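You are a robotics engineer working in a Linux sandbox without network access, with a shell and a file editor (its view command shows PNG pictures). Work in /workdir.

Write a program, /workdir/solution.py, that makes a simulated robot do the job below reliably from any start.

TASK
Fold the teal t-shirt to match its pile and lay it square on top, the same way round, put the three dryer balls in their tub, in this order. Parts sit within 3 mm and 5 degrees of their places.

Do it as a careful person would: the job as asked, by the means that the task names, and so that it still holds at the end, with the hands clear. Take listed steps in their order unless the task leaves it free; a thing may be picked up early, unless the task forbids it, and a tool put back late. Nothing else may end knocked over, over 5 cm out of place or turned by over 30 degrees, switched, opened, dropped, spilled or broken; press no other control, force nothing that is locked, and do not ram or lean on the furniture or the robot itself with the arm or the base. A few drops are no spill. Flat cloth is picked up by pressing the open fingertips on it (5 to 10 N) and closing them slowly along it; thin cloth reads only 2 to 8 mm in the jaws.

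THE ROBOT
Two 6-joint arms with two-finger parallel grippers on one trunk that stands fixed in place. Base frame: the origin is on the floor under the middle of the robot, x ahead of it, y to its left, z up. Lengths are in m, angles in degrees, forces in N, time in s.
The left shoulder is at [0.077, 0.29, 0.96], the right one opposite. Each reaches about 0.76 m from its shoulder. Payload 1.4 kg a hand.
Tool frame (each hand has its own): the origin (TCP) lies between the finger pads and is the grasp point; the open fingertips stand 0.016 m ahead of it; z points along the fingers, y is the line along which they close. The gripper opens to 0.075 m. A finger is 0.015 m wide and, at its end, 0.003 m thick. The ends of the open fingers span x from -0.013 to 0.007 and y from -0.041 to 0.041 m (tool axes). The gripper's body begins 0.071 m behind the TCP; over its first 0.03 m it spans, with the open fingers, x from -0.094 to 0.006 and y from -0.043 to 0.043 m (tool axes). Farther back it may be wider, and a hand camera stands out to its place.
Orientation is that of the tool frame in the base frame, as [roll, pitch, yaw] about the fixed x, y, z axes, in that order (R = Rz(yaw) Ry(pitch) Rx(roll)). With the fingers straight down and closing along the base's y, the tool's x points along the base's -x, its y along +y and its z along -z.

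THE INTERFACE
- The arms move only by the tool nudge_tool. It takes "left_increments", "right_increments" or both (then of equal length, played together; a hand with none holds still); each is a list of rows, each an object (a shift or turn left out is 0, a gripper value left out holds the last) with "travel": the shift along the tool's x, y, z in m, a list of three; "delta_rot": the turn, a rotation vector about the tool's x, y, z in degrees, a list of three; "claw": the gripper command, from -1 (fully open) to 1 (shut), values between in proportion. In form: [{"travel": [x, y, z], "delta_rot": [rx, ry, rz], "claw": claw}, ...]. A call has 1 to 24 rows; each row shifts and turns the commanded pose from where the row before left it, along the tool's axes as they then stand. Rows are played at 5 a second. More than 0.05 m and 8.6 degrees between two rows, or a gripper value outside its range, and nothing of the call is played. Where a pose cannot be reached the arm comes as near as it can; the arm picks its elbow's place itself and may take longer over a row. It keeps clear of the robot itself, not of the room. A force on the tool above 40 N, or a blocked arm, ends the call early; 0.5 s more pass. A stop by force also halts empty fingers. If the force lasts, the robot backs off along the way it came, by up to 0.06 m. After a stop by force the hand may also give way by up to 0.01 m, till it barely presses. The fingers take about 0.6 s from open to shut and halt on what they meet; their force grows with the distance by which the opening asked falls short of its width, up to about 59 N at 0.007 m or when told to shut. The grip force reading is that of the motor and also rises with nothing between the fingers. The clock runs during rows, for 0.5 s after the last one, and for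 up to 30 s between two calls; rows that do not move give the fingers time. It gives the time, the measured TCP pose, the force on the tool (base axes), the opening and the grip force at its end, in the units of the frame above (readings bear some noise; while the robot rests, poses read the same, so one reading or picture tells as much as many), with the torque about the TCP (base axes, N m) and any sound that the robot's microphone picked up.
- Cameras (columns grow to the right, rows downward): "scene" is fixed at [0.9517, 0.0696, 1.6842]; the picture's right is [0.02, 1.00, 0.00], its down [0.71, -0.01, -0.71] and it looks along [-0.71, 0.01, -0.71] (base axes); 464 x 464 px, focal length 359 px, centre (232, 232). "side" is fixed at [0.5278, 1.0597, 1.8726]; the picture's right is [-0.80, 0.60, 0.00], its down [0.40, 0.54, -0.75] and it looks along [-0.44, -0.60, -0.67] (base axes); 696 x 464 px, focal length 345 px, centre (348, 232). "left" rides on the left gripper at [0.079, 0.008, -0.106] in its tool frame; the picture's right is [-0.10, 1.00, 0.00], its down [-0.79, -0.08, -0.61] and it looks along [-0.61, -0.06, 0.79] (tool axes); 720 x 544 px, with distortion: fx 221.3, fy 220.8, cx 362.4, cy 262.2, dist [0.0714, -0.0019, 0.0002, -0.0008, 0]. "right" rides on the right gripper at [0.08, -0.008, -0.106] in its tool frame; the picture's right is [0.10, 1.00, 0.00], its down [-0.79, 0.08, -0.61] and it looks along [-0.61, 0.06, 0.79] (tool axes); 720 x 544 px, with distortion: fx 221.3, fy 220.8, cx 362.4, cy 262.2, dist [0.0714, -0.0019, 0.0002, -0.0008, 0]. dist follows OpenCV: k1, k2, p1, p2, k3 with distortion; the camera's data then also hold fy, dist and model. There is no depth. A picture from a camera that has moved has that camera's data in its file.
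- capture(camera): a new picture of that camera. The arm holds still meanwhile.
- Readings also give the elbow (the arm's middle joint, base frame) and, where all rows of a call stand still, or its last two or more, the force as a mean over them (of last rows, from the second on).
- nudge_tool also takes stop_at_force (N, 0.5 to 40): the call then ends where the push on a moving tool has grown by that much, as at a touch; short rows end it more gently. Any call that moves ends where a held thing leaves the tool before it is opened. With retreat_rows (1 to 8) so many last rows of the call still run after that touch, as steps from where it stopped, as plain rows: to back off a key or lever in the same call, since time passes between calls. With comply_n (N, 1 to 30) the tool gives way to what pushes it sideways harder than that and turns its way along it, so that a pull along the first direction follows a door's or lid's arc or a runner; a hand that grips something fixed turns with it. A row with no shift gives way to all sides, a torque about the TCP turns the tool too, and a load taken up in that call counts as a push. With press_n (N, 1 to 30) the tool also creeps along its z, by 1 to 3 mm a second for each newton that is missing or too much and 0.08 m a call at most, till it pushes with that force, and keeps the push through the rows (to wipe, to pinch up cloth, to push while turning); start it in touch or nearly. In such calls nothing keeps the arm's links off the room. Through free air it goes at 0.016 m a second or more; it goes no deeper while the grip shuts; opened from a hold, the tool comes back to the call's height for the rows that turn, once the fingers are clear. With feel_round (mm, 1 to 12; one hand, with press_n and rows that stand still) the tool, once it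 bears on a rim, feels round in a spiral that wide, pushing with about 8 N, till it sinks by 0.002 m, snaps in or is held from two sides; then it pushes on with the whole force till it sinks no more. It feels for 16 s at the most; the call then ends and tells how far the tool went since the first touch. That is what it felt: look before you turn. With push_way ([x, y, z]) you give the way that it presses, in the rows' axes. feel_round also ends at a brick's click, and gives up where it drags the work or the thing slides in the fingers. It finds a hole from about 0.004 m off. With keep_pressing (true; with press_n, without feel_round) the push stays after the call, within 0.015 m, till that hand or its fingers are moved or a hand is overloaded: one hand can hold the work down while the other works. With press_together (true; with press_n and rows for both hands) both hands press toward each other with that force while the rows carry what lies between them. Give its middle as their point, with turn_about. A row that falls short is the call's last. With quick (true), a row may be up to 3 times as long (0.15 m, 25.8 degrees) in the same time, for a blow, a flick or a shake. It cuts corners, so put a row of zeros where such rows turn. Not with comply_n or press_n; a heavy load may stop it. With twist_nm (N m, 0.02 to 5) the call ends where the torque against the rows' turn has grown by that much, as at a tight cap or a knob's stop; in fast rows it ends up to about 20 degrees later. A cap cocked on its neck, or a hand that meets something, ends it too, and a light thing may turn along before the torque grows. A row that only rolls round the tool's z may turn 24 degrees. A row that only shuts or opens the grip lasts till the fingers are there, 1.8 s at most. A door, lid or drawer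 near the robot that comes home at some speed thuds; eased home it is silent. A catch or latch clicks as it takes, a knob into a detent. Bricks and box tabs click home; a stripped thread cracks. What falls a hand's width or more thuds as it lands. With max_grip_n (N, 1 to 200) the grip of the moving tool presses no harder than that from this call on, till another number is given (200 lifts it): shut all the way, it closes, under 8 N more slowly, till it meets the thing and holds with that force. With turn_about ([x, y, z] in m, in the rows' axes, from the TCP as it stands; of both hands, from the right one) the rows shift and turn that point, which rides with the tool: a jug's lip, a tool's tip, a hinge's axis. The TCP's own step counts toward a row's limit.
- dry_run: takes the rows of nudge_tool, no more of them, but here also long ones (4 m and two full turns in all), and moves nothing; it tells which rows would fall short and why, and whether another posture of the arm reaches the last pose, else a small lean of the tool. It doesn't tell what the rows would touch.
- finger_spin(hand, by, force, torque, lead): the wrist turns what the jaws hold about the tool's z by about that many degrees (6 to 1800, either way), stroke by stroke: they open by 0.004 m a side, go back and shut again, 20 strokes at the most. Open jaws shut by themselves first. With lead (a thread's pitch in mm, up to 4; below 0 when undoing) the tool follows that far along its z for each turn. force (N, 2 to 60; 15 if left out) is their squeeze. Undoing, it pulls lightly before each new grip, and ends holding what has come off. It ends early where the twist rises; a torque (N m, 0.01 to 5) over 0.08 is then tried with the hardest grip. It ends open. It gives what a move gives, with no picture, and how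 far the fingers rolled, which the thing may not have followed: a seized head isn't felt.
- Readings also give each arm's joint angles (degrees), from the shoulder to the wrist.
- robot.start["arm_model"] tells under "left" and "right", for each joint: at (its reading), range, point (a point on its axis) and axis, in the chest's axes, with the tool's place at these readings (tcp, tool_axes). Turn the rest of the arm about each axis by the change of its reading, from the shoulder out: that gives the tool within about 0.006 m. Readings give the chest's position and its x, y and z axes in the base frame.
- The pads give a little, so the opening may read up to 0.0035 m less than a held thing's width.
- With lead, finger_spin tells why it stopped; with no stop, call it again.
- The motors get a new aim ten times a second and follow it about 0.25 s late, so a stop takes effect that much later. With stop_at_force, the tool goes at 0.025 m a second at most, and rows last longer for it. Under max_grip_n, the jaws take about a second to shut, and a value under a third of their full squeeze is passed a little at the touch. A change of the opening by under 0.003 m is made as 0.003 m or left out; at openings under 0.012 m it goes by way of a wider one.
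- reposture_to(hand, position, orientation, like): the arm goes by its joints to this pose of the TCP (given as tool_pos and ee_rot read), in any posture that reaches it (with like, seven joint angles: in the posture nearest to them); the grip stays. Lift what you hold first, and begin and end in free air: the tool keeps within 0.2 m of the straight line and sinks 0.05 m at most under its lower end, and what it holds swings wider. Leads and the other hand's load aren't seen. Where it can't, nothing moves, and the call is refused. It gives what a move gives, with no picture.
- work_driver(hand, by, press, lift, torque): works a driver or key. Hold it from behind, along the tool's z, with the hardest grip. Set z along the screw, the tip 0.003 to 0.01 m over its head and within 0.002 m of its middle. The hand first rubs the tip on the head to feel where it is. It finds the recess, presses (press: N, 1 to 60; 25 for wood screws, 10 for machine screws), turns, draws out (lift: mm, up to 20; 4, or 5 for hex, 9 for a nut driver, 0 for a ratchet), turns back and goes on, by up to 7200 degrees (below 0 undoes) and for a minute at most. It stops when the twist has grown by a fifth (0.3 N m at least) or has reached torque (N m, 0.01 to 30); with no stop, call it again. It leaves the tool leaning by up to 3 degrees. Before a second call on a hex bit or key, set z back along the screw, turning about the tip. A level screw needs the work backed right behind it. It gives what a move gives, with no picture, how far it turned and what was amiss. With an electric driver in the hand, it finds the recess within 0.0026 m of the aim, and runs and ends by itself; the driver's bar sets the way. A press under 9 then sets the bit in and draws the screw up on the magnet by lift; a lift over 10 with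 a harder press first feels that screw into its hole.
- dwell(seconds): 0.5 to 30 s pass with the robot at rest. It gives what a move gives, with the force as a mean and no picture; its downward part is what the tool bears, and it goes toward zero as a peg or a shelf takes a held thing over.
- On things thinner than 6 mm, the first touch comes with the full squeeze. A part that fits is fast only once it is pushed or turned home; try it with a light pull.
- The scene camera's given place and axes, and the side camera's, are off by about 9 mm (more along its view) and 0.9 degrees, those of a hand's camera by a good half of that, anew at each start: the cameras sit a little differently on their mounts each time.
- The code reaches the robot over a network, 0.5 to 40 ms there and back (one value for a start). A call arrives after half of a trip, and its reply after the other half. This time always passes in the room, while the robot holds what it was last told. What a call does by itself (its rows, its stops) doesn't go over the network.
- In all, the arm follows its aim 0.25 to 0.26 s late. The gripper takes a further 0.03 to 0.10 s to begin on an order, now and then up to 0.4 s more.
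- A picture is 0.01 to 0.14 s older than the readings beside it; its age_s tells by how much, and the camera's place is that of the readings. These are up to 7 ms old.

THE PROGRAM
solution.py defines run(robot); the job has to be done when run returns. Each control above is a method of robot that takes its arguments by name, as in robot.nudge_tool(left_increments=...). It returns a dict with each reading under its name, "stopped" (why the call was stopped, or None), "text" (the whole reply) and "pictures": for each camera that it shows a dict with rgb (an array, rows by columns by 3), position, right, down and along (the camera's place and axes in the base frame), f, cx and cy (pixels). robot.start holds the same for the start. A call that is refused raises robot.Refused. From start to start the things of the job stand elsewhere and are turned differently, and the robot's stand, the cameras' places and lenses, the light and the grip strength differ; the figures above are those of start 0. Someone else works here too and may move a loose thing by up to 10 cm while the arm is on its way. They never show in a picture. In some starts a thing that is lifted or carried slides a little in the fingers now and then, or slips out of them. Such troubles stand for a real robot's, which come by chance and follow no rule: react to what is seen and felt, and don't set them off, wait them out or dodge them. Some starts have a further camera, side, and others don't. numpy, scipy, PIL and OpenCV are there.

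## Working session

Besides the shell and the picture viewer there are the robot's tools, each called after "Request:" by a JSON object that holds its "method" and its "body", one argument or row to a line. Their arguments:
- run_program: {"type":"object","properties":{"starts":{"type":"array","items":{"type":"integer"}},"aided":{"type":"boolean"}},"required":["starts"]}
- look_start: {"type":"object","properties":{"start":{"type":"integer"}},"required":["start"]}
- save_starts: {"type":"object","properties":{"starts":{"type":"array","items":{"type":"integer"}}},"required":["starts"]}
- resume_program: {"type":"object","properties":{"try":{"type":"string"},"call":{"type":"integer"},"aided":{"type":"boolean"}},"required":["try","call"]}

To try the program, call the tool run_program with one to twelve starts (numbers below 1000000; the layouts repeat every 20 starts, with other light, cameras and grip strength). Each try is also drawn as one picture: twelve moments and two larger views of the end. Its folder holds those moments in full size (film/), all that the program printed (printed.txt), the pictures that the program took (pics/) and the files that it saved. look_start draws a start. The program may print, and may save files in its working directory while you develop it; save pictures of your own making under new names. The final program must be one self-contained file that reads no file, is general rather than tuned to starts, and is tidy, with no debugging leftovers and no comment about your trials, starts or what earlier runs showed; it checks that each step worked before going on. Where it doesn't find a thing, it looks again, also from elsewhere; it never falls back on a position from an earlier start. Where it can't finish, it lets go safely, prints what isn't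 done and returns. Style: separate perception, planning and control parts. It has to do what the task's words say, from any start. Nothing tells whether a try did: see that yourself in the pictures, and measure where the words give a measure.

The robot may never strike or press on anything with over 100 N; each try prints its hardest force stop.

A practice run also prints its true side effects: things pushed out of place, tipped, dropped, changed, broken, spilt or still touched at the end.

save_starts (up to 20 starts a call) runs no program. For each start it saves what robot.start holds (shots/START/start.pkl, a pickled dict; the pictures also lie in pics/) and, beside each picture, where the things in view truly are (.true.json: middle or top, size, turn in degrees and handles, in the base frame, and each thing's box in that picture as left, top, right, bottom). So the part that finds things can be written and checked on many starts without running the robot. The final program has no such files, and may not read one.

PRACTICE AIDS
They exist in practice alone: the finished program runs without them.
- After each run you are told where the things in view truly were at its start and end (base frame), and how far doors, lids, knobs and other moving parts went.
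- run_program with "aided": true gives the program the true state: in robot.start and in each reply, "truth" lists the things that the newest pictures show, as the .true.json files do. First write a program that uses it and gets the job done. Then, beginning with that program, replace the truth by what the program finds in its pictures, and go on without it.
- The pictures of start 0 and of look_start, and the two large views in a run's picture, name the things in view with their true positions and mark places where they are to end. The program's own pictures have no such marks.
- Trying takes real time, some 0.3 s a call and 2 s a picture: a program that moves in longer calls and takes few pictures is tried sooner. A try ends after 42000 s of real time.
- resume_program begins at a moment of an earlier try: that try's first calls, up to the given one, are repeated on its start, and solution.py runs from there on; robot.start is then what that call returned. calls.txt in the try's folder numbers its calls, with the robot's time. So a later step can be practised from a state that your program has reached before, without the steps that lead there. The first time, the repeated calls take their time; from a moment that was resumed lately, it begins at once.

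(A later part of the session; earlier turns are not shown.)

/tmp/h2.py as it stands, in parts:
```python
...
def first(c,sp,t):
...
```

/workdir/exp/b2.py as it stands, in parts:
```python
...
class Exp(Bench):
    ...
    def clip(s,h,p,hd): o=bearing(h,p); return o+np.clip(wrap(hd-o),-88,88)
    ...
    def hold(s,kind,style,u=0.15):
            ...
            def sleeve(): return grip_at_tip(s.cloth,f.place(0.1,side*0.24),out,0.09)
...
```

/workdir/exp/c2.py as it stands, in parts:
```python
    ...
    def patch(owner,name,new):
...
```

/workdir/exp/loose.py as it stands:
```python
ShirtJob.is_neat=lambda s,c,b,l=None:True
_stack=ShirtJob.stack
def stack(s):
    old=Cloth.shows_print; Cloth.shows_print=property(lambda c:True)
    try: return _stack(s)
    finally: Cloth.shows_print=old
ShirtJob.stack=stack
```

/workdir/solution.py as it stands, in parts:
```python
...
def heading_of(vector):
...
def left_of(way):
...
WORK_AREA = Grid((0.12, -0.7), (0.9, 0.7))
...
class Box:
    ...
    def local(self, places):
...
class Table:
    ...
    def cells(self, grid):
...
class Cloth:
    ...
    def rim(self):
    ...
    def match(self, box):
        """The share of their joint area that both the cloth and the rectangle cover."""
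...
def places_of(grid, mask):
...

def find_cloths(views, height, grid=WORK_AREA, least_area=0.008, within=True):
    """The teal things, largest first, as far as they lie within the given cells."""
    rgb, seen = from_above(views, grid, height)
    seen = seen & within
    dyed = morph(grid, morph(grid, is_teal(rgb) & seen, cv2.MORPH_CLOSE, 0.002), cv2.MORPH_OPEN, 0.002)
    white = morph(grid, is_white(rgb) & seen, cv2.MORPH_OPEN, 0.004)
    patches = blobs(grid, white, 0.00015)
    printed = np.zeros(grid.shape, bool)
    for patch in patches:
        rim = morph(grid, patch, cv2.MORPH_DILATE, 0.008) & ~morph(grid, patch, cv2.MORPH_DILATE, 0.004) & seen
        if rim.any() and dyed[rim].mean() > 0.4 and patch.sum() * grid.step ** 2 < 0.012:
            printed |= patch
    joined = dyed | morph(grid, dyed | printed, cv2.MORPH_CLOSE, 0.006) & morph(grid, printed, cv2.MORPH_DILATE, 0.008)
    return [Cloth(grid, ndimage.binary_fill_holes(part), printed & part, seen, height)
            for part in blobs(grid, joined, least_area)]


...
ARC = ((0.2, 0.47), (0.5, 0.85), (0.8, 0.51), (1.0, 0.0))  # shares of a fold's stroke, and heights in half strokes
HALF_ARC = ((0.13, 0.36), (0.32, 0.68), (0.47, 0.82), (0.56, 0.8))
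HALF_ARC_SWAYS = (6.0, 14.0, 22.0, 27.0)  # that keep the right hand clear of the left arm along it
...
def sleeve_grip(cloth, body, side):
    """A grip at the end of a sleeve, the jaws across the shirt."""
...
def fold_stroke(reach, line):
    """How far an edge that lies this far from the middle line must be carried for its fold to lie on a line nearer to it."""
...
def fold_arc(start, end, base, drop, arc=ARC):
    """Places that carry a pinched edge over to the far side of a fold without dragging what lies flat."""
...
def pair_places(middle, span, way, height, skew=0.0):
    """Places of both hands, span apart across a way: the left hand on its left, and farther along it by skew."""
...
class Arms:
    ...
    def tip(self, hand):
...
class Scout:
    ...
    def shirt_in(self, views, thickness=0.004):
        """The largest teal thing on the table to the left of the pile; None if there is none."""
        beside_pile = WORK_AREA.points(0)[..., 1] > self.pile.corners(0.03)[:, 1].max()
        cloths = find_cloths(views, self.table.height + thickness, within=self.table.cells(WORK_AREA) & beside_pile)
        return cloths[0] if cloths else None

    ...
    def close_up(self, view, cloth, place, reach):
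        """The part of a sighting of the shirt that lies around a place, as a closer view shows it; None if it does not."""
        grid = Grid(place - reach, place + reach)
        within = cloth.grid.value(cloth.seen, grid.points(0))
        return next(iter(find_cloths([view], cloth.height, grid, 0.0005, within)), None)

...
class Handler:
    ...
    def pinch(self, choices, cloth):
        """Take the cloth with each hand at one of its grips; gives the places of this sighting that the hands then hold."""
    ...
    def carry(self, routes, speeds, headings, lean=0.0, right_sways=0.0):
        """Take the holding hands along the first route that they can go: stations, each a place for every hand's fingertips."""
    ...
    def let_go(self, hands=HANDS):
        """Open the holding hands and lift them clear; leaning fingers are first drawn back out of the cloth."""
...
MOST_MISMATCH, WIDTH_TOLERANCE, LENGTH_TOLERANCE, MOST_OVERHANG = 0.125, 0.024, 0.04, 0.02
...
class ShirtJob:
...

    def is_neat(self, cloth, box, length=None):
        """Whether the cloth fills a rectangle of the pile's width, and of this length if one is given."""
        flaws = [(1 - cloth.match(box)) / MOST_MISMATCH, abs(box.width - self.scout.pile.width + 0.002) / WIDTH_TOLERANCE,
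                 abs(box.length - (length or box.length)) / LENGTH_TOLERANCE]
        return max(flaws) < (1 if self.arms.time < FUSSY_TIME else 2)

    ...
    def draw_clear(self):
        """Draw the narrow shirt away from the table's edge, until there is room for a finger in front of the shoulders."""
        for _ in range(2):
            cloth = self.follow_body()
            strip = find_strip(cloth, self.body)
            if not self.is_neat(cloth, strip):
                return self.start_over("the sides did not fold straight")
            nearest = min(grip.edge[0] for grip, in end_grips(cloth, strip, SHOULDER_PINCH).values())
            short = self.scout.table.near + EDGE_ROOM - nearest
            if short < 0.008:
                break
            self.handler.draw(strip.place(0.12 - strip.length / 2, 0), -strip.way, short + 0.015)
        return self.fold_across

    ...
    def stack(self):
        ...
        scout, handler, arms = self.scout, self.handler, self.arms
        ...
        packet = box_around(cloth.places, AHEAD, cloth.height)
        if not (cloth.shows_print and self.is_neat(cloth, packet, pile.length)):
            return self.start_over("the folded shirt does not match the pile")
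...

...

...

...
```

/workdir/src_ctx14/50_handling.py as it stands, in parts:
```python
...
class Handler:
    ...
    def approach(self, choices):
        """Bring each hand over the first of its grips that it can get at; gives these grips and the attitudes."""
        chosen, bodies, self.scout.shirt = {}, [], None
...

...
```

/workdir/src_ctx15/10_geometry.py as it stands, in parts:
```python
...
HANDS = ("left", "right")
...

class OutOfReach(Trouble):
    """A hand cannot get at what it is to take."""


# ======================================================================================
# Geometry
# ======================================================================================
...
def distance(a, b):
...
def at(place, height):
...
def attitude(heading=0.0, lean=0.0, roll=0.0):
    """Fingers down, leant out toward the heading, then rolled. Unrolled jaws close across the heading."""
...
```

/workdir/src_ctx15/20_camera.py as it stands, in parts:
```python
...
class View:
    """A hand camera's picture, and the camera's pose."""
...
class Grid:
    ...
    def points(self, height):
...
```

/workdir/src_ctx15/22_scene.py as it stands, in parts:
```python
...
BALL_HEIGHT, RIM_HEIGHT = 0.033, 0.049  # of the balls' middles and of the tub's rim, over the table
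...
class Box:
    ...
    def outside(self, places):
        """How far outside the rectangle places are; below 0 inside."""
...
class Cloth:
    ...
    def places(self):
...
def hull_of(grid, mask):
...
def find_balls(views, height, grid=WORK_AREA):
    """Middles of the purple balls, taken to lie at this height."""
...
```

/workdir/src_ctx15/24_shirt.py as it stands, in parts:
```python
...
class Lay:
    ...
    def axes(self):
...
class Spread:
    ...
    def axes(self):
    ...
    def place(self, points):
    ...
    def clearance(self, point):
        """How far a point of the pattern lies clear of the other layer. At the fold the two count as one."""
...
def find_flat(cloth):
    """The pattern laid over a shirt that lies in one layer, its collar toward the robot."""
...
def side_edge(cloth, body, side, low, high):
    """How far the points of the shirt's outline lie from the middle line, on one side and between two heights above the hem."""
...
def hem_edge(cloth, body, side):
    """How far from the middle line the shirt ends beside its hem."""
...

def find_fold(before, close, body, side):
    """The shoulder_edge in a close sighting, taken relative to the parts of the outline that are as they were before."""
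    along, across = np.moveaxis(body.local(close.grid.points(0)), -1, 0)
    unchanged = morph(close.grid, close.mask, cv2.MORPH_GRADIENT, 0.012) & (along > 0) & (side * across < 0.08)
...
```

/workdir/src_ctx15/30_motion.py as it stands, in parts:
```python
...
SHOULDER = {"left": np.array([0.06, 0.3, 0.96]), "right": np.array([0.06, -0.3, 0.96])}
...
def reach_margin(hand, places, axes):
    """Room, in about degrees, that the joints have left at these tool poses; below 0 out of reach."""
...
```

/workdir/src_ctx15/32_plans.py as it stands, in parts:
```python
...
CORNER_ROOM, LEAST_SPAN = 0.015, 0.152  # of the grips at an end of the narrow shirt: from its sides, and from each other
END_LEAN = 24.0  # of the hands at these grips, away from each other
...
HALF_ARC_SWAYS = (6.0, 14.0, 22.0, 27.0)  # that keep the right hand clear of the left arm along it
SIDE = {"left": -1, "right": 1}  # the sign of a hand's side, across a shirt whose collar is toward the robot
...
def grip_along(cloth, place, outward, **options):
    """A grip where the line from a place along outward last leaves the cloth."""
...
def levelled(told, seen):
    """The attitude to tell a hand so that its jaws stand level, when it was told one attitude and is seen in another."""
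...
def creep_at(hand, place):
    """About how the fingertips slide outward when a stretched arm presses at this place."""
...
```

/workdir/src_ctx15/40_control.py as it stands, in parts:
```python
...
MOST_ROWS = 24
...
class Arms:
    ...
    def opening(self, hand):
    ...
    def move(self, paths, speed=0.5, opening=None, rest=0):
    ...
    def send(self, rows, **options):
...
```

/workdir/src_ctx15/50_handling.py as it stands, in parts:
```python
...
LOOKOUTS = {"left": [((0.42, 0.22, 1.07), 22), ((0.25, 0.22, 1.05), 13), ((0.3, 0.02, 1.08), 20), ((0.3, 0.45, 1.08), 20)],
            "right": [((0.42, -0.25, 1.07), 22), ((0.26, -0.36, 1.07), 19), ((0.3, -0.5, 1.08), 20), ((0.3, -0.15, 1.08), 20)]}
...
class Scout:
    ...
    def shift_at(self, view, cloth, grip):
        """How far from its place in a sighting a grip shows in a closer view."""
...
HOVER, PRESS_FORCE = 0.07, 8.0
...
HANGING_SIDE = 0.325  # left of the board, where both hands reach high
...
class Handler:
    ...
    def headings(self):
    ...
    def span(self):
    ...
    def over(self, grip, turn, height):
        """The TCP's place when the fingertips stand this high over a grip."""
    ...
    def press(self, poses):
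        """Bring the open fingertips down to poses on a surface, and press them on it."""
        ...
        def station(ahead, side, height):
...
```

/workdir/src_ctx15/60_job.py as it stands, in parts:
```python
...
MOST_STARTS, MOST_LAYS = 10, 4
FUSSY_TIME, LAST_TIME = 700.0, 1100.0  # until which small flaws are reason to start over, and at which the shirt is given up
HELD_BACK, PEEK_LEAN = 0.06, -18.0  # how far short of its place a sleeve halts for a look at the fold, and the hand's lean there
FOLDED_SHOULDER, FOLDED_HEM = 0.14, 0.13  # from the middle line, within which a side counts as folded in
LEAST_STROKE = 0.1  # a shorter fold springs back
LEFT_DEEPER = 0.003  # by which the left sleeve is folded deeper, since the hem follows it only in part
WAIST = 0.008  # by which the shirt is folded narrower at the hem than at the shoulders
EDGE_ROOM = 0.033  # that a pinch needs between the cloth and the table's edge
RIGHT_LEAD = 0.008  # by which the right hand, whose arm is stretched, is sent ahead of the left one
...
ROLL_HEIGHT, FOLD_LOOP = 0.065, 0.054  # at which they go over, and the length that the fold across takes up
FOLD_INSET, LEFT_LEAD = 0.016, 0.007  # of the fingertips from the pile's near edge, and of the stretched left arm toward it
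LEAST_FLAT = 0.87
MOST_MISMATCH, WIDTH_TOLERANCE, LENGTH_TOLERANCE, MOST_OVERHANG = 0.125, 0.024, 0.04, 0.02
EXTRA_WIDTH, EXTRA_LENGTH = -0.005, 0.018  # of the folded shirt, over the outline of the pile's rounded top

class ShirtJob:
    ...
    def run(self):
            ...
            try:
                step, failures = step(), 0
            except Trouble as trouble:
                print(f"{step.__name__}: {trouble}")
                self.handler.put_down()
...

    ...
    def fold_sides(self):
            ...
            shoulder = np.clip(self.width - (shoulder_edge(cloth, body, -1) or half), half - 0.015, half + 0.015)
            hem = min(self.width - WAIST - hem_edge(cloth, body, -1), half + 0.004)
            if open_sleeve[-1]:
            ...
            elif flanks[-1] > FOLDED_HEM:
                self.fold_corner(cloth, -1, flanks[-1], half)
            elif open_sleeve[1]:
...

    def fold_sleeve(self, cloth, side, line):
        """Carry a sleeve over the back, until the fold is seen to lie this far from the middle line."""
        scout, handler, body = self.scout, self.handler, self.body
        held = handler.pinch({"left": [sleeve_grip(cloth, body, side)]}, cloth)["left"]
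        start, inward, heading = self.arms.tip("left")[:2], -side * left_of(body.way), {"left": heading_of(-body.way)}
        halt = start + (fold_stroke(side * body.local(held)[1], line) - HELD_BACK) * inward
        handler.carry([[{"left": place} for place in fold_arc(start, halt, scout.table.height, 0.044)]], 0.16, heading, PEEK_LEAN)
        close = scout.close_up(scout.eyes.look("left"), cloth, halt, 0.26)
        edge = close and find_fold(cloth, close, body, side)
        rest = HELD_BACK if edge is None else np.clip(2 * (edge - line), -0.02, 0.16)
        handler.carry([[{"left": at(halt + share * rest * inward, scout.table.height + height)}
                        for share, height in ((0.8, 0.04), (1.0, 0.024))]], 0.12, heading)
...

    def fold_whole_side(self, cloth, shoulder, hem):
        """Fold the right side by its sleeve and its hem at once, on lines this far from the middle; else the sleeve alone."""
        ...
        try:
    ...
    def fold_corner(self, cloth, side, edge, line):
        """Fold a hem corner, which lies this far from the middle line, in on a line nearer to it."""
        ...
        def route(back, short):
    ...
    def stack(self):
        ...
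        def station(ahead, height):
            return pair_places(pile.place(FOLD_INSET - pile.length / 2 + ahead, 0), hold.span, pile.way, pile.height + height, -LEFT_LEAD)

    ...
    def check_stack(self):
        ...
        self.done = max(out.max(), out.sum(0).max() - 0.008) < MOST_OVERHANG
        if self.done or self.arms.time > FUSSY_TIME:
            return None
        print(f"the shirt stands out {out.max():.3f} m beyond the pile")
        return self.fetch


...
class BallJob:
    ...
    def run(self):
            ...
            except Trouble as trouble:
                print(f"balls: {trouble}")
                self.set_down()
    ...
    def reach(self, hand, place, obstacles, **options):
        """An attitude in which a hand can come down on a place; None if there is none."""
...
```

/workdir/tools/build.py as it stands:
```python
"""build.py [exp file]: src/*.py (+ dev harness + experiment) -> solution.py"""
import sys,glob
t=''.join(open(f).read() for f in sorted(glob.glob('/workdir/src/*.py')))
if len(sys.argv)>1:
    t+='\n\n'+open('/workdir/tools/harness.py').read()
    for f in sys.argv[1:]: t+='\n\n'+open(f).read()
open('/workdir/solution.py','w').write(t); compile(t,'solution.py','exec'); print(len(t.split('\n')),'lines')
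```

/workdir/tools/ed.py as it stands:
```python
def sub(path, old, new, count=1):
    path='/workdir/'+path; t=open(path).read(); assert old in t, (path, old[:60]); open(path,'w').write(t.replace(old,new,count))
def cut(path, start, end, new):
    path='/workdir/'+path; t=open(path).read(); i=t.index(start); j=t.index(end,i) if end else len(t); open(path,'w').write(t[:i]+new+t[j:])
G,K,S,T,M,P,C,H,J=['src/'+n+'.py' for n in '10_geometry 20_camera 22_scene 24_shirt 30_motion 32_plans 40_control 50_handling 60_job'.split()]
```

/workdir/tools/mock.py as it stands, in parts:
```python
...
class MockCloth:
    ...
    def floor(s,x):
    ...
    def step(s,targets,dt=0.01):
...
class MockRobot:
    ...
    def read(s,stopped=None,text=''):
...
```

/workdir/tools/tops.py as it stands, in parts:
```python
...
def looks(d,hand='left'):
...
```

```bash
cd /workdir; python - <<'EOF'
exec(open('tools/ed.py').read())
# false print
sub(S,'''def find_cloths(views, height, grid=WORK_AREA, least_area=0.008, within=True):
    """The teal things, largest first, as far as they lie within the given cells."""''',
'''def find_cloths(views, height, grid=WORK_AREA, least_area=0.008, within=True, near=0.0):
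    """The teal things, largest first, as far as they lie within the given cells. What is white short of near is the floor."""''')
sub(S,"        if rim.any() and dyed[rim].mean() > 0.4 and patch.sum() * grid.step ** 2 < 0.012:\n",
"        on_table = places_of(grid, patch)[:, 0].mean() > near + 0.01\n        if on_table and rim.any() and dyed[rim].mean() > 0.4 and patch.sum() * grid.step ** 2 < 0.012:\n")
sub(H,"within=self.table.cells(WORK_AREA) & beside_pile)","within=self.table.cells(WORK_AREA) & beside_pile,\n                             near=self.table.near)")
sub(H,"grid, 0.0005, within)), None)","grid, 0.0005, within, self.table.near)), None)")
# no peek
s=open('src/24_shirt.py').read(); i=s.index('\n\ndef find_fold'); open('src/24_shirt.py','w').write(s[:i])
s=open('src/60_job.py').read(); i=s.index('    def fold_sleeve('); j=s.index('    def fold_whole_side(')
s=s[:i]+'''    def fold_sleeve(self, cloth, side, line):
        """Carry a sleeve over the back, so that the fold lies this far from the middle line."""
        handler, body = self.handler, self.body
        held = handler.pinch({"left": [sleeve_grip(cloth, body, side)]}, cloth)["left"]
        start = self.arms.tip("left")[:2]
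        end = start - side * fold_stroke(side * body.local(held)[1], line) * left_of(body.way)
        handler.carry([[{"left": place} for place in fold_arc(start, end, self.scout.table.height, 0.024, LOW_ARC)]],
                      (0.16, 0.16, 0.16, 0.12, 0.12), {"left": heading_of(-body.way)})
        handler.let_go()

'''+s[j:]
open('src/60_job.py','w').write(s)
sub(J,"HELD_BACK, PEEK_LEAN = 0.06, -18.0  # how far short of its place a sleeve halts for a look at the fold, and the hand's lean there\n","")
sub(P,"HALF_ARC = (","LOW_ARC = ((0.16, 0.37), (0.4, 0.68), (0.63, 0.4), (0.95, 0.28), (1.0, 0.0))\nHALF_ARC = (")
# widths
sub(J,"LEFT_DEEPER = 0.003 ","LEFT_DEEPER = 0.002 ")
sub(J,"WAIST = 0.008  # by which the shirt is folded narrower at the hem than at the shoulders\n","")
sub(J,"min(self.width - WAIST - hem_edge(cloth, body, -1), half + 0.004)","min(self.width - hem_edge(cloth, body, -1), half + 0.007)")
sub(J,"EXTRA_WIDTH, EXTRA_LENGTH = -0.005, 0.018","EXTRA_WIDTH, EXTRA_LENGTH = -0.011, 0.018")
sub(J,"self.fold_corner(cloth, -1, flanks[-1], half)","self.fold_corner(cloth, -1, flanks[-1], half + LEFT_DEEPER)")
sub(J,"FOLD_INSET, LEFT_LEAD = 0.016, 0.007  # of the fingertips from the pile's near edge, and of the stretched left arm toward it\n",
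"FOLD_INSET = 0.016  # of the fingertips from the pile's near edge\nLEFT_LEAD, LEFT_DRAG = 0.007, 0.004  # what makes up for the stretched left arm's lag there: along the pile, and across it\n")
sub(J,"            return pair_places(pile.place(FOLD_INSET - pile.length / 2 + ahead, 0), hold.span, pile.way, pile.height + height, -LEFT_LEAD)",
"            middle = pile.place(FOLD_INSET - pile.length / 2 + ahead, -LEFT_DRAG)\n            return pair_places(middle, hold.span, pile.way, pile.height + height, -LEFT_LEAD)")
sub(J,"FUSSY_TIME, LAST_TIME = 700.0, 1100.0","FUSSY_TIME, LAST_TIME = 460.0, 790.0")
sub(J,'''        if self.done or self.arms.time > FUSSY_TIME:
            return None
        print(f"the shirt stands out {out.max():.3f} m beyond the pile")
        return self.fetch
''','''        print(f"the shirt stands out up to {out.max():.3f} m beyond the pile")
        return None if self.done or self.arms.time > FUSSY_TIME else self.fetch
''')
EOF
sed -i "/find_fold/d" exp/c2.py
tail -5 src/24_shirt.py; python tools/build.py; awk 'length>130{c++} length>140{d++} END{print c,d}' solution.py; awk '{print length}' solution.py | sort -n | tail -1; for t in 100 110 120 125; do awk -v t=$t 'length>t{c++} END{print t,c}' solution.py; done
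python - <<'EOF'
import ast,re
s=open('/workdir/solution.py').read(); t=ast.parse(s)
names=set()
for n in ast.walk(t):
    if isinstance(n,(ast.FunctionDef,ast.ClassDef)): names.add(n.name)
    if isinstance(n,ast.alias): names.add(n.asname or n.name)
for n in t.body:
    if isinstance(n,ast.Assign):
        for x in ast.walk(n.targets[0]):
            if isinstance(x,ast.Name): names.add(x.id)
print([n for n in names if len(re.findall(r'\b'+n+r'\b',s))<2])
for f in ast.walk(t):
    if isinstance(f,ast.FunctionDef):
        st={x.id for x in ast.walk(f) if isinstance(x,ast.Name) and isinstance(x.ctx,ast.Store)}|{a.arg for a in f.args.args}; ld={x.id for x in ast.walk(f) if isinstance(x,ast.Name) and isinstance(x.ctx,ast.Load)}
        if st-ld-{'_','self'}: print(f.name,st-ld)
EOF
```

```text
def find_drift(before, after):
    """How far the shirt as a whole has shifted between two sightings, judged by the outline that is left unchanged."""
    band = morph(after.grid, after.mask, cv2.MORPH_GRADIENT, 0.008)
    return find_shift(before, after, band, 0.11)
2007 lines
17 
139
100 261
110 149
120 69
125 37
[]
```

```bash
cd /workdir; python - <<'EOF'
exec(open('tools/ed.py').read())
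sub(J,'''    def is_neat(self, cloth, box, length=None):
        """Whether the cloth fills a rectangle of the pile's width, and of this length if one is given."""
        flaws = [(1 - cloth.match(box)) / MOST_MISMATCH, abs(box.width - self.scout.pile.width + 0.002) / WIDTH_TOLERANCE,
''','''    def is_neat(self, cloth, box, width, length=None):
        """Whether the cloth fills a rectangle of this width, and of this length if one is given."""
        flaws = [(1 - cloth.match(box)) / MOST_MISMATCH, abs(box.width - width) / WIDTH_TOLERANCE,
''')
sub(J,"self.is_neat(cloth, strip)","self.is_neat(cloth, strip, self.width + 0.002)")
sub(J,"self.is_neat(cloth, packet, pile.length)","self.is_neat(cloth, packet, pile.width - 0.002, pile.length)")
EOF
sed -i 's/lambda s,c,b,l=None:True/lambda s,*a:True/' exp/loose.py
python tools/build.py; cp solution.py /tmp/before_wrap.py; awk 'length>120{print FILENAME":"FNR":"$0}' src/*.py | sed 's/^src\///'
```

```text
2007 lines
20_camera.py:15:        self.lens = np.array([[picture["f"], 0, picture["cx"]], [0, picture.get("fy", picture["f"]), picture["cy"]], [0, 0, 1]])
20_camera.py:25:        return flat * (1 + self.dist[0] * square + self.dist[1] * square ** 2) * self.lens.diagonal()[:2] + self.lens[:2, 2]
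20_camera.py:170:        cv2.fillPoly(mask, [np.round((np.asarray(corners) - self.low)[:, ::-1] / self.step * 8).astype(np.int32)], 1, shift=3)
22_scene.py:38:    """The top's height, its near and left edges, where its free part ends on the right, and the board that lies there."""
22_scene.py:52:    """A teal thing from above: the cells that it covers, those of its white print, the cells in sight, and its height."""
22_scene.py:165:    """The teal things, largest first, as far as they lie within the given cells. What is white short of near is the floor."""
22_scene.py:201:    white = seen & hull_of(grid, np.any(wood, axis=0)) & (red > -0.12) & (red < 0.3) & (blue > -0.095) & (rgb[..., 1] > 30)
24_shirt.py:157:    return replace(body, middle=body.place(np.quantile(along[np.abs(across) < 0.09], 0.998) + 0.002 - body.length / 2, 0))
24_shirt.py:178:    """How far the points of the shirt's outline lie from the middle line, on one side and between two heights above the hem."""
24_shirt.py:210:    """How far along outward the cloth's side lies from a place at its end, close by the corner; None if not in sight."""
24_shirt.py:218:    """How far the cloth in these cells seems shifted between two sightings beyond what is known, and the share that still differs."""
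30_motion.py:107:    return {hand: (np.column_stack([np.interp(ticks, clock, column) for column in places.T]), Slerp(clock, turns)(ticks))
30_motion.py:137:    margin = np.minimum(reach_margin(hand, places - [0, 0, 0.012], axes), reach_margin(hand, places + [0, 0, above], axes))
30_motion.py:139:    lean, slant = np.degrees(np.arccos(np.clip(-axes[:, 2, 2], -1, 1))), np.degrees(np.arcsin(np.abs(axes[:, 2, 1]).clip(0, 1)))
32_plans.py:8:CORNER_ROOM, LEAST_SPAN = 0.015, 0.152  # of the grips at an end of the narrow shirt: from its sides, and from each other
32_plans.py:81:    grips = [grip_along(cloth, body.place(body.local(corner)[0] + up, 0), outward, bite=0.024) for up in np.arange(0.036, 0.12, 0.008)]
32_plans.py:92:    slide: float  # how far they move on while its low end comes down; if but little, that end dips below the table's edge
32_plans.py:121:                spread.clearance(point) > least and distance(grip.edge, spread.place(point)) < astray for point, grip, least in pair):
32_plans.py:126:    """The side, across an open body, that is on the wearer's right. The left hand must hold it to lay the shirt front down."""
32_plans.py:131:    """Grips for the left hand at the wearer's right hem corner if the body lies open, else at the tip that the right hand held."""
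32_plans.py:153:                              sideward=-SIDE[hand] * left_of(box.way), like=attitude(heading_of(box.way) + 85 * SIDE[hand], END_LEAN),
32_plans.py:159:    """The shifts of grips beside two corners, those of these hands changed so that the grips lie the least span apart."""
32_plans.py:176:    """The attitude to tell a hand so that its jaws stand level, when it was told one attitude and is seen in another."""
32_plans.py:183:    return np.interp(distance(place[:2], SHOULDER[hand][:2]), (0.22, 0.3, 0.38, 0.45, 0.62), (0.0007, 0.0013, 0.0023, 0.003, 0.0045))
32_plans.py:193:    """How far an edge that lies this far from the middle line must be carried for its fold to lie on a line nearer to it."""
40_control.py:90:            self.send({hand: rows[hand][first:first + MOST_ROWS] for hand in rows}, **({"quick": True} if quick else {}))
40_control.py:105:                    self.send({hand: [{"travel": self.aim[hand][1].inv().apply((back + (0, 0, 1)) * height / 5).tolist()}] * 5})
40_control.py:114:                      orientation=turn.as_euler("xyz", degrees=True).tolist(), like=self.robot.start[f"{hand}_joint angles"])
50_handling.py:8:LOOKOUTS = {"left": [((0.42, 0.22, 1.07), 22), ((0.25, 0.22, 1.05), 13), ((0.3, 0.02, 1.08), 20), ((0.3, 0.45, 1.08), 20)],
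50_handling.py:9:            "right": [((0.42, -0.25, 1.07), 22), ((0.26, -0.36, 1.07), 19), ((0.3, -0.5, 1.08), 20), ((0.3, -0.15, 1.08), 20)]}
50_handling.py:19:        self.start_views = {hand: View(robot.start["pictures"][hand], arms.place(hand), arms.turn(hand), arms.opening(hand))
50_handling.py:41:        """What finder makes of a hand's views from its usual lookouts or, failing that, from more of them; else None."""
50_handling.py:55:            self.arms.move({hand: [(LOOKOUTS[hand][index][0], attitude(0, LOOKOUTS[hand][index][1]))] for hand in HANDS},
50_handling.py:131:        """The part of a sighting of the shirt that lies around a place, as a closer view shows it; None if it does not."""
50_handling.py:201:        """Bring each hand over the first of its grips that it can get at; gives these grips and the attitudes, by hand."""
50_handling.py:209:            self.arms.move({hand: [(self.over(grip, turn, height), turn) for height in (0.15, HOVER)]}, (0.6, 0.3), grip.opening)
50_handling.py:218:        arms.move({hand: [(place + (0, 0, 0.018), turn), place - (0, 0, 0.003), place - (0, 0, depths[hand]) - creep_at(hand, place)]
50_handling.py:228:        """Take the cloth with each hand at one of its grips; gives the places of this sighting that the hands then hold."""
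50_handling.py:234:                shifts[hand], turns[hand] = self.scout.shift_at(view, cloth, grips[hand]), levelled(turns[hand], view.turn)
50_handling.py:236:            self.press({hand: (self.over(replace(grips[hand], edge=grips[hand].edge + shifts[hand]), turns[hand], 0), turns[hand])
50_handling.py:260:        """Take the holding hands along the first route that they can go: stations, each a place for every hand's fingertips."""
50_handling.py:306:                             for place in (at(middle, high), at(spot, high), at(spot, table.height + 0.09))] for high in highs),
50_handling.py:311:        """Hang the shirt from the left hand and draw it out along the table, which leaves its lowest tip at the far end."""
50_handling.py:313:        first, last = np.array([table.near + 0.12, table.right + 0.02]), np.array([table.near + 0.19, table.left - 0.06])
50_handling.py:319:        """Draw the hands apart, about a middle and square to a way, until the cloth between them is taut; gives their span."""
50_handling.py:333:        middle, span, skew = (left + right) / 2, (left - right) @ left_of(way), (grips["left"][0].edge - grips["right"][0].edge) @ way
50_handling.py:343:        middle = np.array([table.near + 0.14, table.right + max(laying.side, HANGING_SIDE), table.height + laying.depth + 0.06])
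50_handling.py:356:        first = self.carry(([station(start, max(laying.side, HANGING_SIDE), depth + 0.04)] for start in starts), 0.15, headings)[0]
50_handling.py:358:        last = self.carry(([station(start + laying.slide, side, depth - 0.04), station(end - 0.04, side, 0.07), station(end, side, 0.02)]
50_handling.py:359:                           for side in laying.side + np.array([0, 0.012, 0.025, 0.05]) for end in laying.end - np.array([0, 0.015, 0.03])),
60_job.py:8:FUSSY_TIME, LAST_TIME = 460.0, 790.0  # until which small flaws are reason to start over, and at which the shirt is given up
60_job.py:17:LEFT_LEAD, LEFT_DRAG = 0.007, 0.004  # what makes up for the stretched left arm's lag there: along the pile, and across it
60_job.py:83:        """Bring the shirt back to the free part of the table from the pile, or from where only the right hand reaches it."""
60_job.py:145:            open_sleeve = {side: side_edge(cloth, body, side, 0.25, 0.48).max(initial=0) > FOLDED_SHOULDER for side in (-1, 1)}
60_job.py:172:        """Fold the right side by its sleeve and its hem at once, on lines this far from the middle; else the sleeve alone."""
60_job.py:184:        handler.carry([[dict(zip(routes, places)) for places in zip(*routes.values())]], 0.14, headings, right_sways=HALF_ARC_SWAYS)
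60_job.py:196:        handler.carry([[{"left": place} for place in fold_arc(start, end, self.scout.table.height, 0.02)]], 0.16, handler.headings())
60_job.py:200:        """Draw the narrow shirt away from the table's edge, until there is room for a finger in front of the shoulders."""
60_job.py:214:        """Draw the shirt nearer by its shoulders, then roll them over onto the hem, low enough for the sleeves to stay in."""
60_job.py:232:        handler.carry((route(back + less, short) for less, short in ((0, 0), (0.012, 0), (0, 0.015), (0.012, 0.03), (0.025, 0.05))),
60_job.py:238:        """Hang the folded shirt from its fold, carry it over the balls, and lay it on the pile from the collar end on."""
60_job.py:247:        handler.carry([[pair_places(hold.middle + ahead * depth * packet.way, hold.span, packet.way, height) for ahead, height in
60_job.py:250:        headings = {hand: heading + heading_of(pile.way) - heading_of(packet.way) for hand, heading in handler.headings().items()}
60_job.py:258:                       for far in np.arange(depth + 0.01, depth - 0.08, -0.01)), (0.24, 0.15, 0.12, 0.12, 0.12), headings, END_LEAN)
60_job.py:261:        handler.carry(([{hand: place - share * lags[hand] for hand, place in station(0, 0.022).items()}] for share in (1, 0)),
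60_job.py:314:            loose[:] = [ball for ball in find_balls(views, table.height + BALL_HEIGHT) if scout.tub.outside(ball) > 0.005
60_job.py:336:        turn = self.reach(hand, ball, obstacles, jaws=heading_of(nearest - ball[:2]) + 90 if distance(nearest, ball[:2]) < 0.07 else None)
60_job.py:396:    print("Not done: " + "; ".join(undone.values()) if undone else "Done: the shirt lies on its pile and the balls are in their tub.")
```

```bash
cd /workdir; (STATE=flat OMP_NUM_THREADS=1 python tools/mockrun.py v8,c2,loose 6 >/dev/null 2>&1; cp /tmp/mock/m_start6/notes.txt /tmp/n6_before.txt) & (cd /workdir; STATE=hem OMP_NUM_THREADS=1 python tools/mockrun.py v8,c2,loose 129 >/dev/null 2>&1; cp /tmp/mock/m_start129/notes.txt /tmp/n129_before.txt); wait
cat > /tmp/wrap.py <<'XEOF'
R={
'20_camera':{
15:'''        self.lens = np.array([[picture["f"], 0, picture["cx"]],
                              [0, picture.get("fy", picture["f"]), picture["cy"]], [0, 0, 1]])''',
25:'''        bent = flat * (1 + self.dist[0] * square + self.dist[1] * square ** 2)
        return bent * self.lens.diagonal()[:2] + self.lens[:2, 2]''',
170:'''        eighths = np.round((np.asarray(corners) - self.low)[:, ::-1] / self.step * 8).astype(np.int32)
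        cv2.fillPoly(mask, [eighths], 1, shift=3)'''},
'22_scene':{
38:'''    """The top's height, its near and left edges, where its free part ends on the right, and the board there."""''',
52:'''    """A teal thing from above: the cells that it covers, those of its white print, those in sight, its height."""''',
165:'''    """The teal things within the given cells, largest first. What is white short of near is the floor."""''',
201:'''    white = (red > -0.12) & (red < 0.3) & (blue > -0.095) & (rgb[..., 1] > 30)
    white &= seen & hull_of(grid, np.any(wood, axis=0))'''},
'24_shirt':{
157:'''    collar = np.quantile(along[np.abs(across) < 0.09], 0.998) + 0.002
    return replace(body, middle=body.place(collar - body.length / 2, 0))''',
178:'''    """How far the outline's points lie from the middle line, on one side and between two heights above the hem."""''',
210:'''    """How far along outward the cloth's side lies from a place at its end, by the corner; None if not in sight."""''',
218:'''    """The cloth's shift in these cells between two sightings, beyond what is known; and the share that differs."""'''},
'30_motion':{
107:'''    return {hand: (np.column_stack([np.interp(ticks, clock, column) for column in places.T]),
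                   Slerp(clock, turns)(ticks))''',
137:'''    margin = np.min([reach_margin(hand, places + [0, 0, rise], axes) for rise in (-0.012, above)], axis=0)''',
139:'''    lean = np.degrees(np.arccos(np.clip(-axes[:, 2, 2], -1, 1)))
    slant = np.degrees(np.arcsin(np.abs(axes[:, 2, 1]).clip(0, 1)))'''},
'32_plans':{
8:'''CORNER_ROOM, LEAST_SPAN = 0.015, 0.152  # of the grips at an end of the narrow shirt: from its sides, from each other''',
81:'''    grips = [grip_along(cloth, body.place(body.local(corner)[0] + up, 0), outward, bite=0.024)
             for up in np.arange(0.036, 0.12, 0.008)]''',
92:'''    slide: float  # how far they move on while its low end comes down; if but little, it dips below the table's edge''',
121:'''                spread.clearance(point) > least and distance(grip.edge, spread.place(point)) < astray
                for point, grip, least in pair):''',
126:'''    """The wearer's right side, across an open body. The left hand must hold it to lay the shirt front down."""''',
131:'''    """Grips for the left hand: at the wearer's right hem corner if the body lies open, else at the right tip."""''',
153:'''                              sideward=-SIDE[hand] * left_of(box.way),
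                              like=attitude(heading_of(box.way) + 85 * SIDE[hand], END_LEAN), **pinch)]''',154:None,
159:'''    """The shifts of grips beside two corners, changed for these hands so that the grips keep the least span."""''',
176:'''    """The attitude to tell a hand so that its jaws stand level, if it was told one and is seen in another."""''',
183:'''    reach = distance(place[:2], SHOULDER[hand][:2])
    return np.interp(reach, (0.22, 0.3, 0.38, 0.45, 0.62), (0.0007, 0.0013, 0.0023, 0.003, 0.0045))''',
193:'''    """How far an edge at this reach from the middle line must be carried for its fold to lie on a nearer line."""'''},
'40_control':{
90:'''            batch = {hand: rows[hand][first:first + MOST_ROWS] for hand in rows}
            self.send(batch, **({"quick": True} if quick else {}))''',
105:'''                    step = self.aim[hand][1].inv().apply((back + (0, 0, 1)) * height / 5)
                    self.send({hand: [{"travel": step.tolist()}] * 5})''',
114:'''                      orientation=turn.as_euler("xyz", degrees=True).tolist(),
                      like=self.robot.start[f"{hand}_joint angles"])'''},
'50_handling':{
8:'''LOOKOUTS = {"left": [((0.42, 0.22, 1.07), 22), ((0.25, 0.22, 1.05), 13),
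                     ((0.3, 0.02, 1.08), 20), ((0.3, 0.45, 1.08), 20)],''',
9:'''            "right": [((0.42, -0.25, 1.07), 22), ((0.26, -0.36, 1.07), 19),
                      ((0.3, -0.5, 1.08), 20), ((0.3, -0.15, 1.08), 20)]}''',
19:'''        self.start_views = {hand: View(robot.start["pictures"][hand], arms.place(hand), arms.turn(hand),
                                       arms.opening(hand)) for hand in HANDS}''',20:None,
41:'''        """What finder makes of a hand's views from its usual lookouts or, failing that, from more; else None."""''',
55:'''            poses = {hand: LOOKOUTS[hand][index] for hand in HANDS}
            self.arms.move({hand: [(place, attitude(0, lean))] for hand, (place, lean) in poses.items()},''',
131:'''        """The part of a sighting that lies around a place, as a closer view shows it; None if it does not."""''',
201:'''        """Bring each hand over the first of its grips that it can get at; gives these grips and the attitudes."""''',
209:'''            path = [(self.over(grip, turn, height), turn) for height in (0.15, HOVER)]
            self.arms.move({hand: path}, (0.6, 0.3), grip.opening)''',
218:'''        arms.move({hand: [(place + (0, 0, 0.018), turn), place - (0, 0, 0.003),
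                          place - (0, 0, depths[hand]) - creep_at(hand, place)]''',
228:'''        """Take the cloth with each hand at one of its grips; gives the places of this sighting that they hold."""''',
234:'''                shifts[hand] = self.scout.shift_at(view, cloth, grips[hand])
                turns[hand] = levelled(turns[hand], view.turn)''',
236:'''            shifted = {hand: replace(grips[hand], edge=grips[hand].edge + shifts[hand]) for hand in amiss}
            self.press({hand: (self.over(shifted[hand], turns[hand], 0), turns[hand]) for hand in amiss})''',237:None,
260:'''        """Take the holding hands along the first route that they can go: stations of their fingertips' places."""''',
306:'''                             for place in (at(middle, high), at(spot, high), at(spot, table.height + 0.09))]
                            for high in highs), 0.3, self.headings())''',307:None,
311:'''        """Hang the shirt from the left hand and draw it out along the table, its lowest tip trailing last."""''',
313:'''        first = np.array([table.near + 0.12, table.right + 0.02])
        last = np.array([table.near + 0.19, table.left - 0.06])''',
319:'''        """Draw the hands apart, about a middle and square to a way, until the cloth is taut; gives their span."""''',
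333:'''        middle, span = (left + right) / 2, (left - right) @ left_of(way)
        skew = (grips["left"][0].edge - grips["right"][0].edge) @ way''',
343:'''        middle = np.array([table.near + 0.14, table.right + max(laying.side, HANGING_SIDE),
                           table.height + laying.depth + 0.06])''',
356:'''        first = self.carry(([station(start, max(laying.side, HANGING_SIDE), depth + 0.04)] for start in starts),
                           0.15, headings)[0]''',
358:'''        last = self.carry(([station(start + laying.slide, side, depth - 0.04), station(end - 0.04, side, 0.07),
                            station(end, side, 0.02)]''',
359:'''                           for side in laying.side + np.array([0, 0.012, 0.025, 0.05])
                           for end in laying.end - np.array([0, 0.015, 0.03])),'''},
'60_job':{
8:'''FUSSY_TIME = 460.0  # until which small flaws are reason to start over
LAST_TIME = 790.0  # at which the shirt is given up''',
17:'''LEFT_LEAD, LEFT_DRAG = 0.007, 0.004  # what makes up for the stretched left arm's lag, along the pile and across it''',
83:'''        """Bring the shirt back to the free part of the table: from the pile, or from the right hand's side."""''',
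145:'''            open_sleeve = {side: side_edge(cloth, body, side, 0.25, 0.48).max(initial=0) > FOLDED_SHOULDER
                           for side in (-1, 1)}''',
172:'''        """Fold the right side by its sleeve and hem at once, on lines this far from the middle; else its sleeve."""''',
184:'''        stations = [dict(zip(routes, places)) for places in zip(*routes.values())]
        handler.carry([stations], 0.14, headings, right_sways=HALF_ARC_SWAYS)''',
196:'''        handler.carry([[{"left": place} for place in fold_arc(start, end, self.scout.table.height, 0.02)]],
                      0.16, handler.headings())''',
200:'''        """Draw the narrow shirt away from the table's edge, until a finger has room in front of the shoulders."""''',
214:'''        """Draw the shirt nearer by its shoulders, then roll them onto the hem, so low that the sleeves stay in."""''',
232:'''        easings = ((0, 0), (0.012, 0), (0, 0.015), (0.012, 0.03), (0.025, 0.05))
        handler.carry((route(back + less, short) for less, short in easings), 0.16, handler.headings(), END_LEAN)''',233:None,
238:'''        """Hang the folded shirt from its fold, carry it over the balls, and lay it on the pile, collar first."""''',
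247:'''        lifts = ((0.5, scout.table.height + 0.8 * depth), (0.3, pile.height + depth + 0.07))
        handler.carry([[pair_places(hold.middle + ahead * depth * packet.way, hold.span, packet.way, height)
                        for ahead, height in lifts]], 0.2, handler.headings(), END_LEAN)''',248:None,249:None,
250:'''        headings = {hand: heading + heading_of(pile.way) - heading_of(packet.way)
                    for hand, heading in handler.headings().items()}''',
258:'''                       for far in np.arange(depth + 0.01, depth - 0.08, -0.01)),
                      (0.24, 0.15, 0.12, 0.12, 0.12), headings, END_LEAN)''',
261:'''        handler.carry(([{hand: place - share * lags[hand] for hand, place in station(0, 0.022).items()}]
                       for share in (1, 0)), 0.1, headings, END_LEAN)''',262:None,
314:'''            loose[:] = [ball for ball in find_balls(views, table.height + BALL_HEIGHT)
                        if scout.tub.outside(ball) > 0.005 and ball[0] > table.near]''',315:None,
336:'''        jaws = heading_of(nearest - ball[:2]) + 90 if distance(nearest, ball[:2]) < 0.07 else None
        turn = self.reach(hand, ball, obstacles, jaws=jaws)''',
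396:'''    if undone:
        print("Not done: " + "; ".join(undone.values()))
    else:
        print("Done: the shirt lies on its pile and the balls are in their tub.")'''}}
for f,r in R.items():
    p=f'/workdir/src/{f}.py'; L=open(p).read().split('\n')
    for n in sorted(r,reverse=True):
        if r[n] is None: print('drop',f,n,L[n-1].strip()[:70]); del L[n-1]
        else: assert len(L[n-1])>120,(f,n); L[n-1]=r[n]
    open(p,'w').write('\n'.join(L))
XEOF
cp -r src /tmp/src_prewrap; python /tmp/wrap.py; python tools/build.py; awk 'length>120{print FILENAME":"FNR":"$0}' src/*.py
(STATE=flat OMP_NUM_THREADS=1 python tools/mockrun.py v8,c2,loose 6 2>&1 | tail -3; diff /tmp/mock/m_start6/notes.txt /tmp/n6_before.txt | wc -l) & (cd /workdir; STATE=hem OMP_NUM_THREADS=1 python tools/mockrun.py v8,c2,loose 129 2>&1 | tail -3; diff /tmp/mock/m_start129/notes.txt /tmp/n129_before.txt | wc -l); wait
```

```text
drop 32_plans 154 **pinch)]
drop 50_handling 307 0.3, self.headings())
drop 50_handling 237 for hand in amiss})
drop 50_handling 20 for hand in HANDS}
drop 60_job 315 and ball[0] > table.near]
drop 60_job 262 0.1, headings, END_LEAN)
drop 60_job 249 0.2, handler.headings(), END_LEAN)
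drop 60_job 248 ((0.5, scout.table.height + 0.8 * depth), (0.3, pile.height + depth + 
drop 60_job 233 0.16, handler.headings(), END_LEAN)
2042 lines
212 t=175 PRINT Done: the shirt lies on its pile and the balls are in their tub.
min 0
6 real 22 sim 175 awake 47 []
0
215 t=174 PRINT Not done: the shirt does not lie neatly on its pile
min 0
129 real 24 sim 174 awake 50 []
0
```

```bash
cd /workdir; python - <<'EOF'
exec(open('tools/ed.py').read())
sub(G,'''class OutOfReach(Trouble):
    """A hand cannot get at what it is to take."""
''','''class OutOfReach(Trouble):
    """A hand cannot get at what it is to take."""


SETBACKS = (Trouble, IndexError, ValueError)  # the last two come of measuring an outline that lacks the part looked for
''')
sub(J,'''            except Trouble as trouble:
                print(f"{step.__name__}: {trouble}")''','''            except SETBACKS as trouble:
                print(f"{step.__name__}: {trouble}")''')
sub(J,'''            except Trouble as trouble:
                print(f"balls: {trouble}")''','''            except SETBACKS as trouble:
                print(f"balls: {trouble}")''')
sub(J,'''    except Trouble as trouble:
        print(trouble)''','''    except SETBACKS as trouble:
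        print(trouble)''')
sub(J,"FUSSY_TIME = 460.0","FUSSY_TIME = 560.0"); sub(J,"LAST_TIME = 790.0","LAST_TIME = 860.0")
sub(J,'''            try:
                step, failures = step(), 0
''','''            print(f"{self.arms.time:4.0f} s  {step.__name__.replace('_', ' ')}")
            try:
                step, failures = step(), 0
''')
sub(J,'''print(f"{step.__name__}: {trouble}")''','''print(f"trouble: {trouble}")''')
sub(J,'''print(f"balls: {trouble}")''','''print(f"trouble with a ball: {trouble}")''')
EOF
python tools/build.py; awk 'length>120{print FILENAME":"FNR":"$0}' src/*.py
(SLIPS="30 95 160" OMP_NUM_THREADS=1 timeout 400 python tools/mockrun.py final 3 2>&1 | tail -60 | tr '\n' ';' | sed 's/  */ /g'; echo) & (STATE=flat SLIPS="22 45 78 105" OMP_NUM_THREADS=1 timeout 400 python tools/mockrun.py final,loose 4 5 8 2>&1 | tail -70| tr '\n' ';' | sed 's/  */ /g'; echo); wait
```

```text
2046 lines
57 t=46 PRINT the shirt stands out 0.006 m beyond the pile;76 t=65 PRINT starting over: the shirt had to be fetched back;77 t=66 PRINT Not done: the shirt does not lie neatly on its pile; not all the balls are seen in their tub;51 t=43 PRINT Done: the shirt lies on its pile and the balls are in their tub.; 10 s <lambda>; 10 s measure; 13 s fold sides; 53 s draw clear; 62 s fold across;trouble: the held thing left the tool; 79 s fold across; 102 s stack;trouble: the held thing left the tool; 135 s stack; 168 s check stack;the shirt stands out up to 0.012 m beyond the pile;Done: the shirt lies on its pile and the balls are in their tub.;4 real 27 sim 226 awake 70 [(72.9, 'SLIP left'), (126.1, 'SLIP right')]; 10 s <lambda>; 10 s measure; 13 s fold sides; 54 s draw clear; 63 s fold across;trouble: the held thing left the tool; 80 s fold across; 103 s stack;trouble: the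 held thing left the tool; 134 s stack;trouble: the right hand gets no cloth between its fingers; 172 s stack;trouble: the held thing left the tool;starting over: the step does not come off; 197 s <lambda>;Not done: the shirt does not lie neatly on its pile;5 real 29 sim 250 awake 83 [(73.8, 'SLIP right'), (125.8, 'SLIP left')]; 10 s <lambda>; 10 s measure; 13 s fold sides; 53 s draw clear; 62 s fold across;trouble: the held thing left the tool; 79 s fold across; 102 s stack;trouble: the held thing left the tool; 133 s stack; 167 s check stack;the shirt stands out up to 0.017 m beyond the pile;Done: the shirt lies on its pile and the balls are in their tub.;8 real 25 sim 225 awake 69 [(72.9, 'SLIP right')];
108 t=92 PRINT starting over: the shirt would come to lie front up;420 t=351 PRINT Done: the shirt lies on its pile and the balls are in their tub.; 10 s open up;trouble: the held thing left the tool; 61 s open up; 116 s spread out;starting over: the shirt does not come open; 120 s open up;trouble: the held thing left the tool; 163 s open up; 234 s spread out;trouble: the held thing left the tool; 261 s spread out;starting over: the shirt does not come open; 264 s open up; 314 s spread out; 341 s spread out; 368 s measure; 373 s spread out; 396 s spread out; 422 s measure; 427 s spread out;starting over: the shirt does not come open; 427 s open up; 461 s spread out; 487 s spread out; 514 s measure; 519 s spread out; 542 s spread out; 568 s measure; 573 s spread out;starting over: the shirt does not come open; 573 s open up; 607 s spread out; 634 s spread out; 660 s measure; 665 s spread out; 688 s spread out; 714 s measure; 719 s spread out;starting over: the shirt does not come open; 719 s open up; 752 s spread out; 778 s spread out; 804 s measure; 809 s spread out;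 832 s spread out; 859 s measure;Not done: the shirt does not lie neatly on its pile;3 real 122 sim 917 awake 486 [(54.3, 'SLIP left'), (254.8, 'SLIP right')];
```

```bash
cd /workdir; cat > /tmp/pr3.py <<'EOF'
import sys
sys.argv=['x']
src=open('/workdir/tools/tops.py').read().split("if __name__")[0]; exec(src)
for d in ['runs/023_start%d'%n for n in (125,132,124)]+['runs/022_start123']:
    for a,b,P in looks(d):
        if not any(s in b.stack for s in ('measure','spread_out','stack')): continue
        pts=WORK_AREA.points(0); within=(pts[...,0]>0.22-0.045)&(pts[...,1]<0.6)&(pts[...,1]>-0.24)
        c=find_cloths([a,b],0.744,within=within,near=0.222)[0]
        print(d[-3:],b.n,[s for s in b.stack if s in('measure','spread_out','stack')],'print %.1f'%(c.printed.sum()*0.04), ('flat %.3f'%find_flat(c).overlap) if 'measure' in b.stack else '')
EOF
python /tmp/pr3.py; grep -h "spread Spread" runs/02[123]_start*/notes.txt | grep "dbl 0" | sed -E 's/.*ov ([0-9.]+).*hd (-?[0-9]+).*/\1 \2/' | awk '$2>160||$2<-160{print $1}' | sort | tr '\n' ' '
```

```text
125 83 ['spread_out'] print 0.0 
125 119 ['spread_out'] print 40.6 
125 155 ['measure'] print 0.0 flat 0.914
125 243 ['spread_out'] print 50.0 
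125 275 ['spread_out'] print 0.0 
125 321 ['spread_out'] print 0.0 
125 354 ['spread_out'] print 50.1 
125 386 ['measure'] print 0.0 flat 0.952
125 434 ['spread_out'] print 0.0 
125 474 ['measure'] print 41.1 flat 0.725
125 507 ['spread_out'] print 0.0 
132 86 ['spread_out'] print 0.0 
132 122 ['spread_out'] print 49.6 
132 157 ['measure'] print 0.0 flat 0.887
132 205 ['spread_out'] print 0.0 
132 241 ['spread_out'] print 0.0 
132 306 ['spread_out'] print 0.0 
132 352 ['spread_out'] print 40.4 
132 387 ['measure'] print 0.0 flat 0.926
132 448 ['spread_out'] print 0.0 
132 484 ['spread_out'] print 0.0 
132 530 ['spread_out'] print 0.0 
124 89 ['spread_out'] print 0.0 
124 128 ['spread_out'] print 49.0 
124 160 ['measure'] print 0.0 flat 0.931
124 289 ['stack'] print 49.4 
123 86 ['spread_out'] print 0.0 
123 121 ['spread_out'] print 50.7 
123 156 ['measure'] print 0.0 flat 0.914
123 287 ['stack'] print 42.4 
0.722 0.825 0.851 0.871 0.879 0.896 0.897 0.902 0.907 0.908 0.909 0.910 0.912 0.914 0.919 0.920 0.921 0.924 0.925 0.925 0.927 0.928 0.928 0.930 0.930 0.932 0.937 0.937 0.939 0.939 0.942 0.943 0.948 0.949 0.950 0.951 0.952 0.959 
```

```bash
cd /workdir; python tools/build.py; python -c "
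import ast;ast.parse(open('solution.py').read())"; grep -nE "truth|pickle|open\(|import " solution.py; cp solution.py final_B.py; rm -rf src_ctx15; cp -r src src_ctx15; md5sum solution.py
```

```text
2046 lines
2:from contextlib import suppress
3:from dataclasses import dataclass, replace
5:import cv2
6:import numpy as np
7:from scipy import ndimage
8:from scipy.optimize import least_squares
9:from scipy.spatial.transform import Rotation, Slerp
588:    def lies_open(self):
1000:        astray = 0.11 if laying == BY_HEM and spread.lies_open() else 0.07
1014:    if not spread.lies_open():
1742:        if spread.lies_open() and wearers_right(cloth) * left_of(spread.outline().way)[1] < 0:
32abcef73eb4978803f5f8bac502b207  solution.py
```

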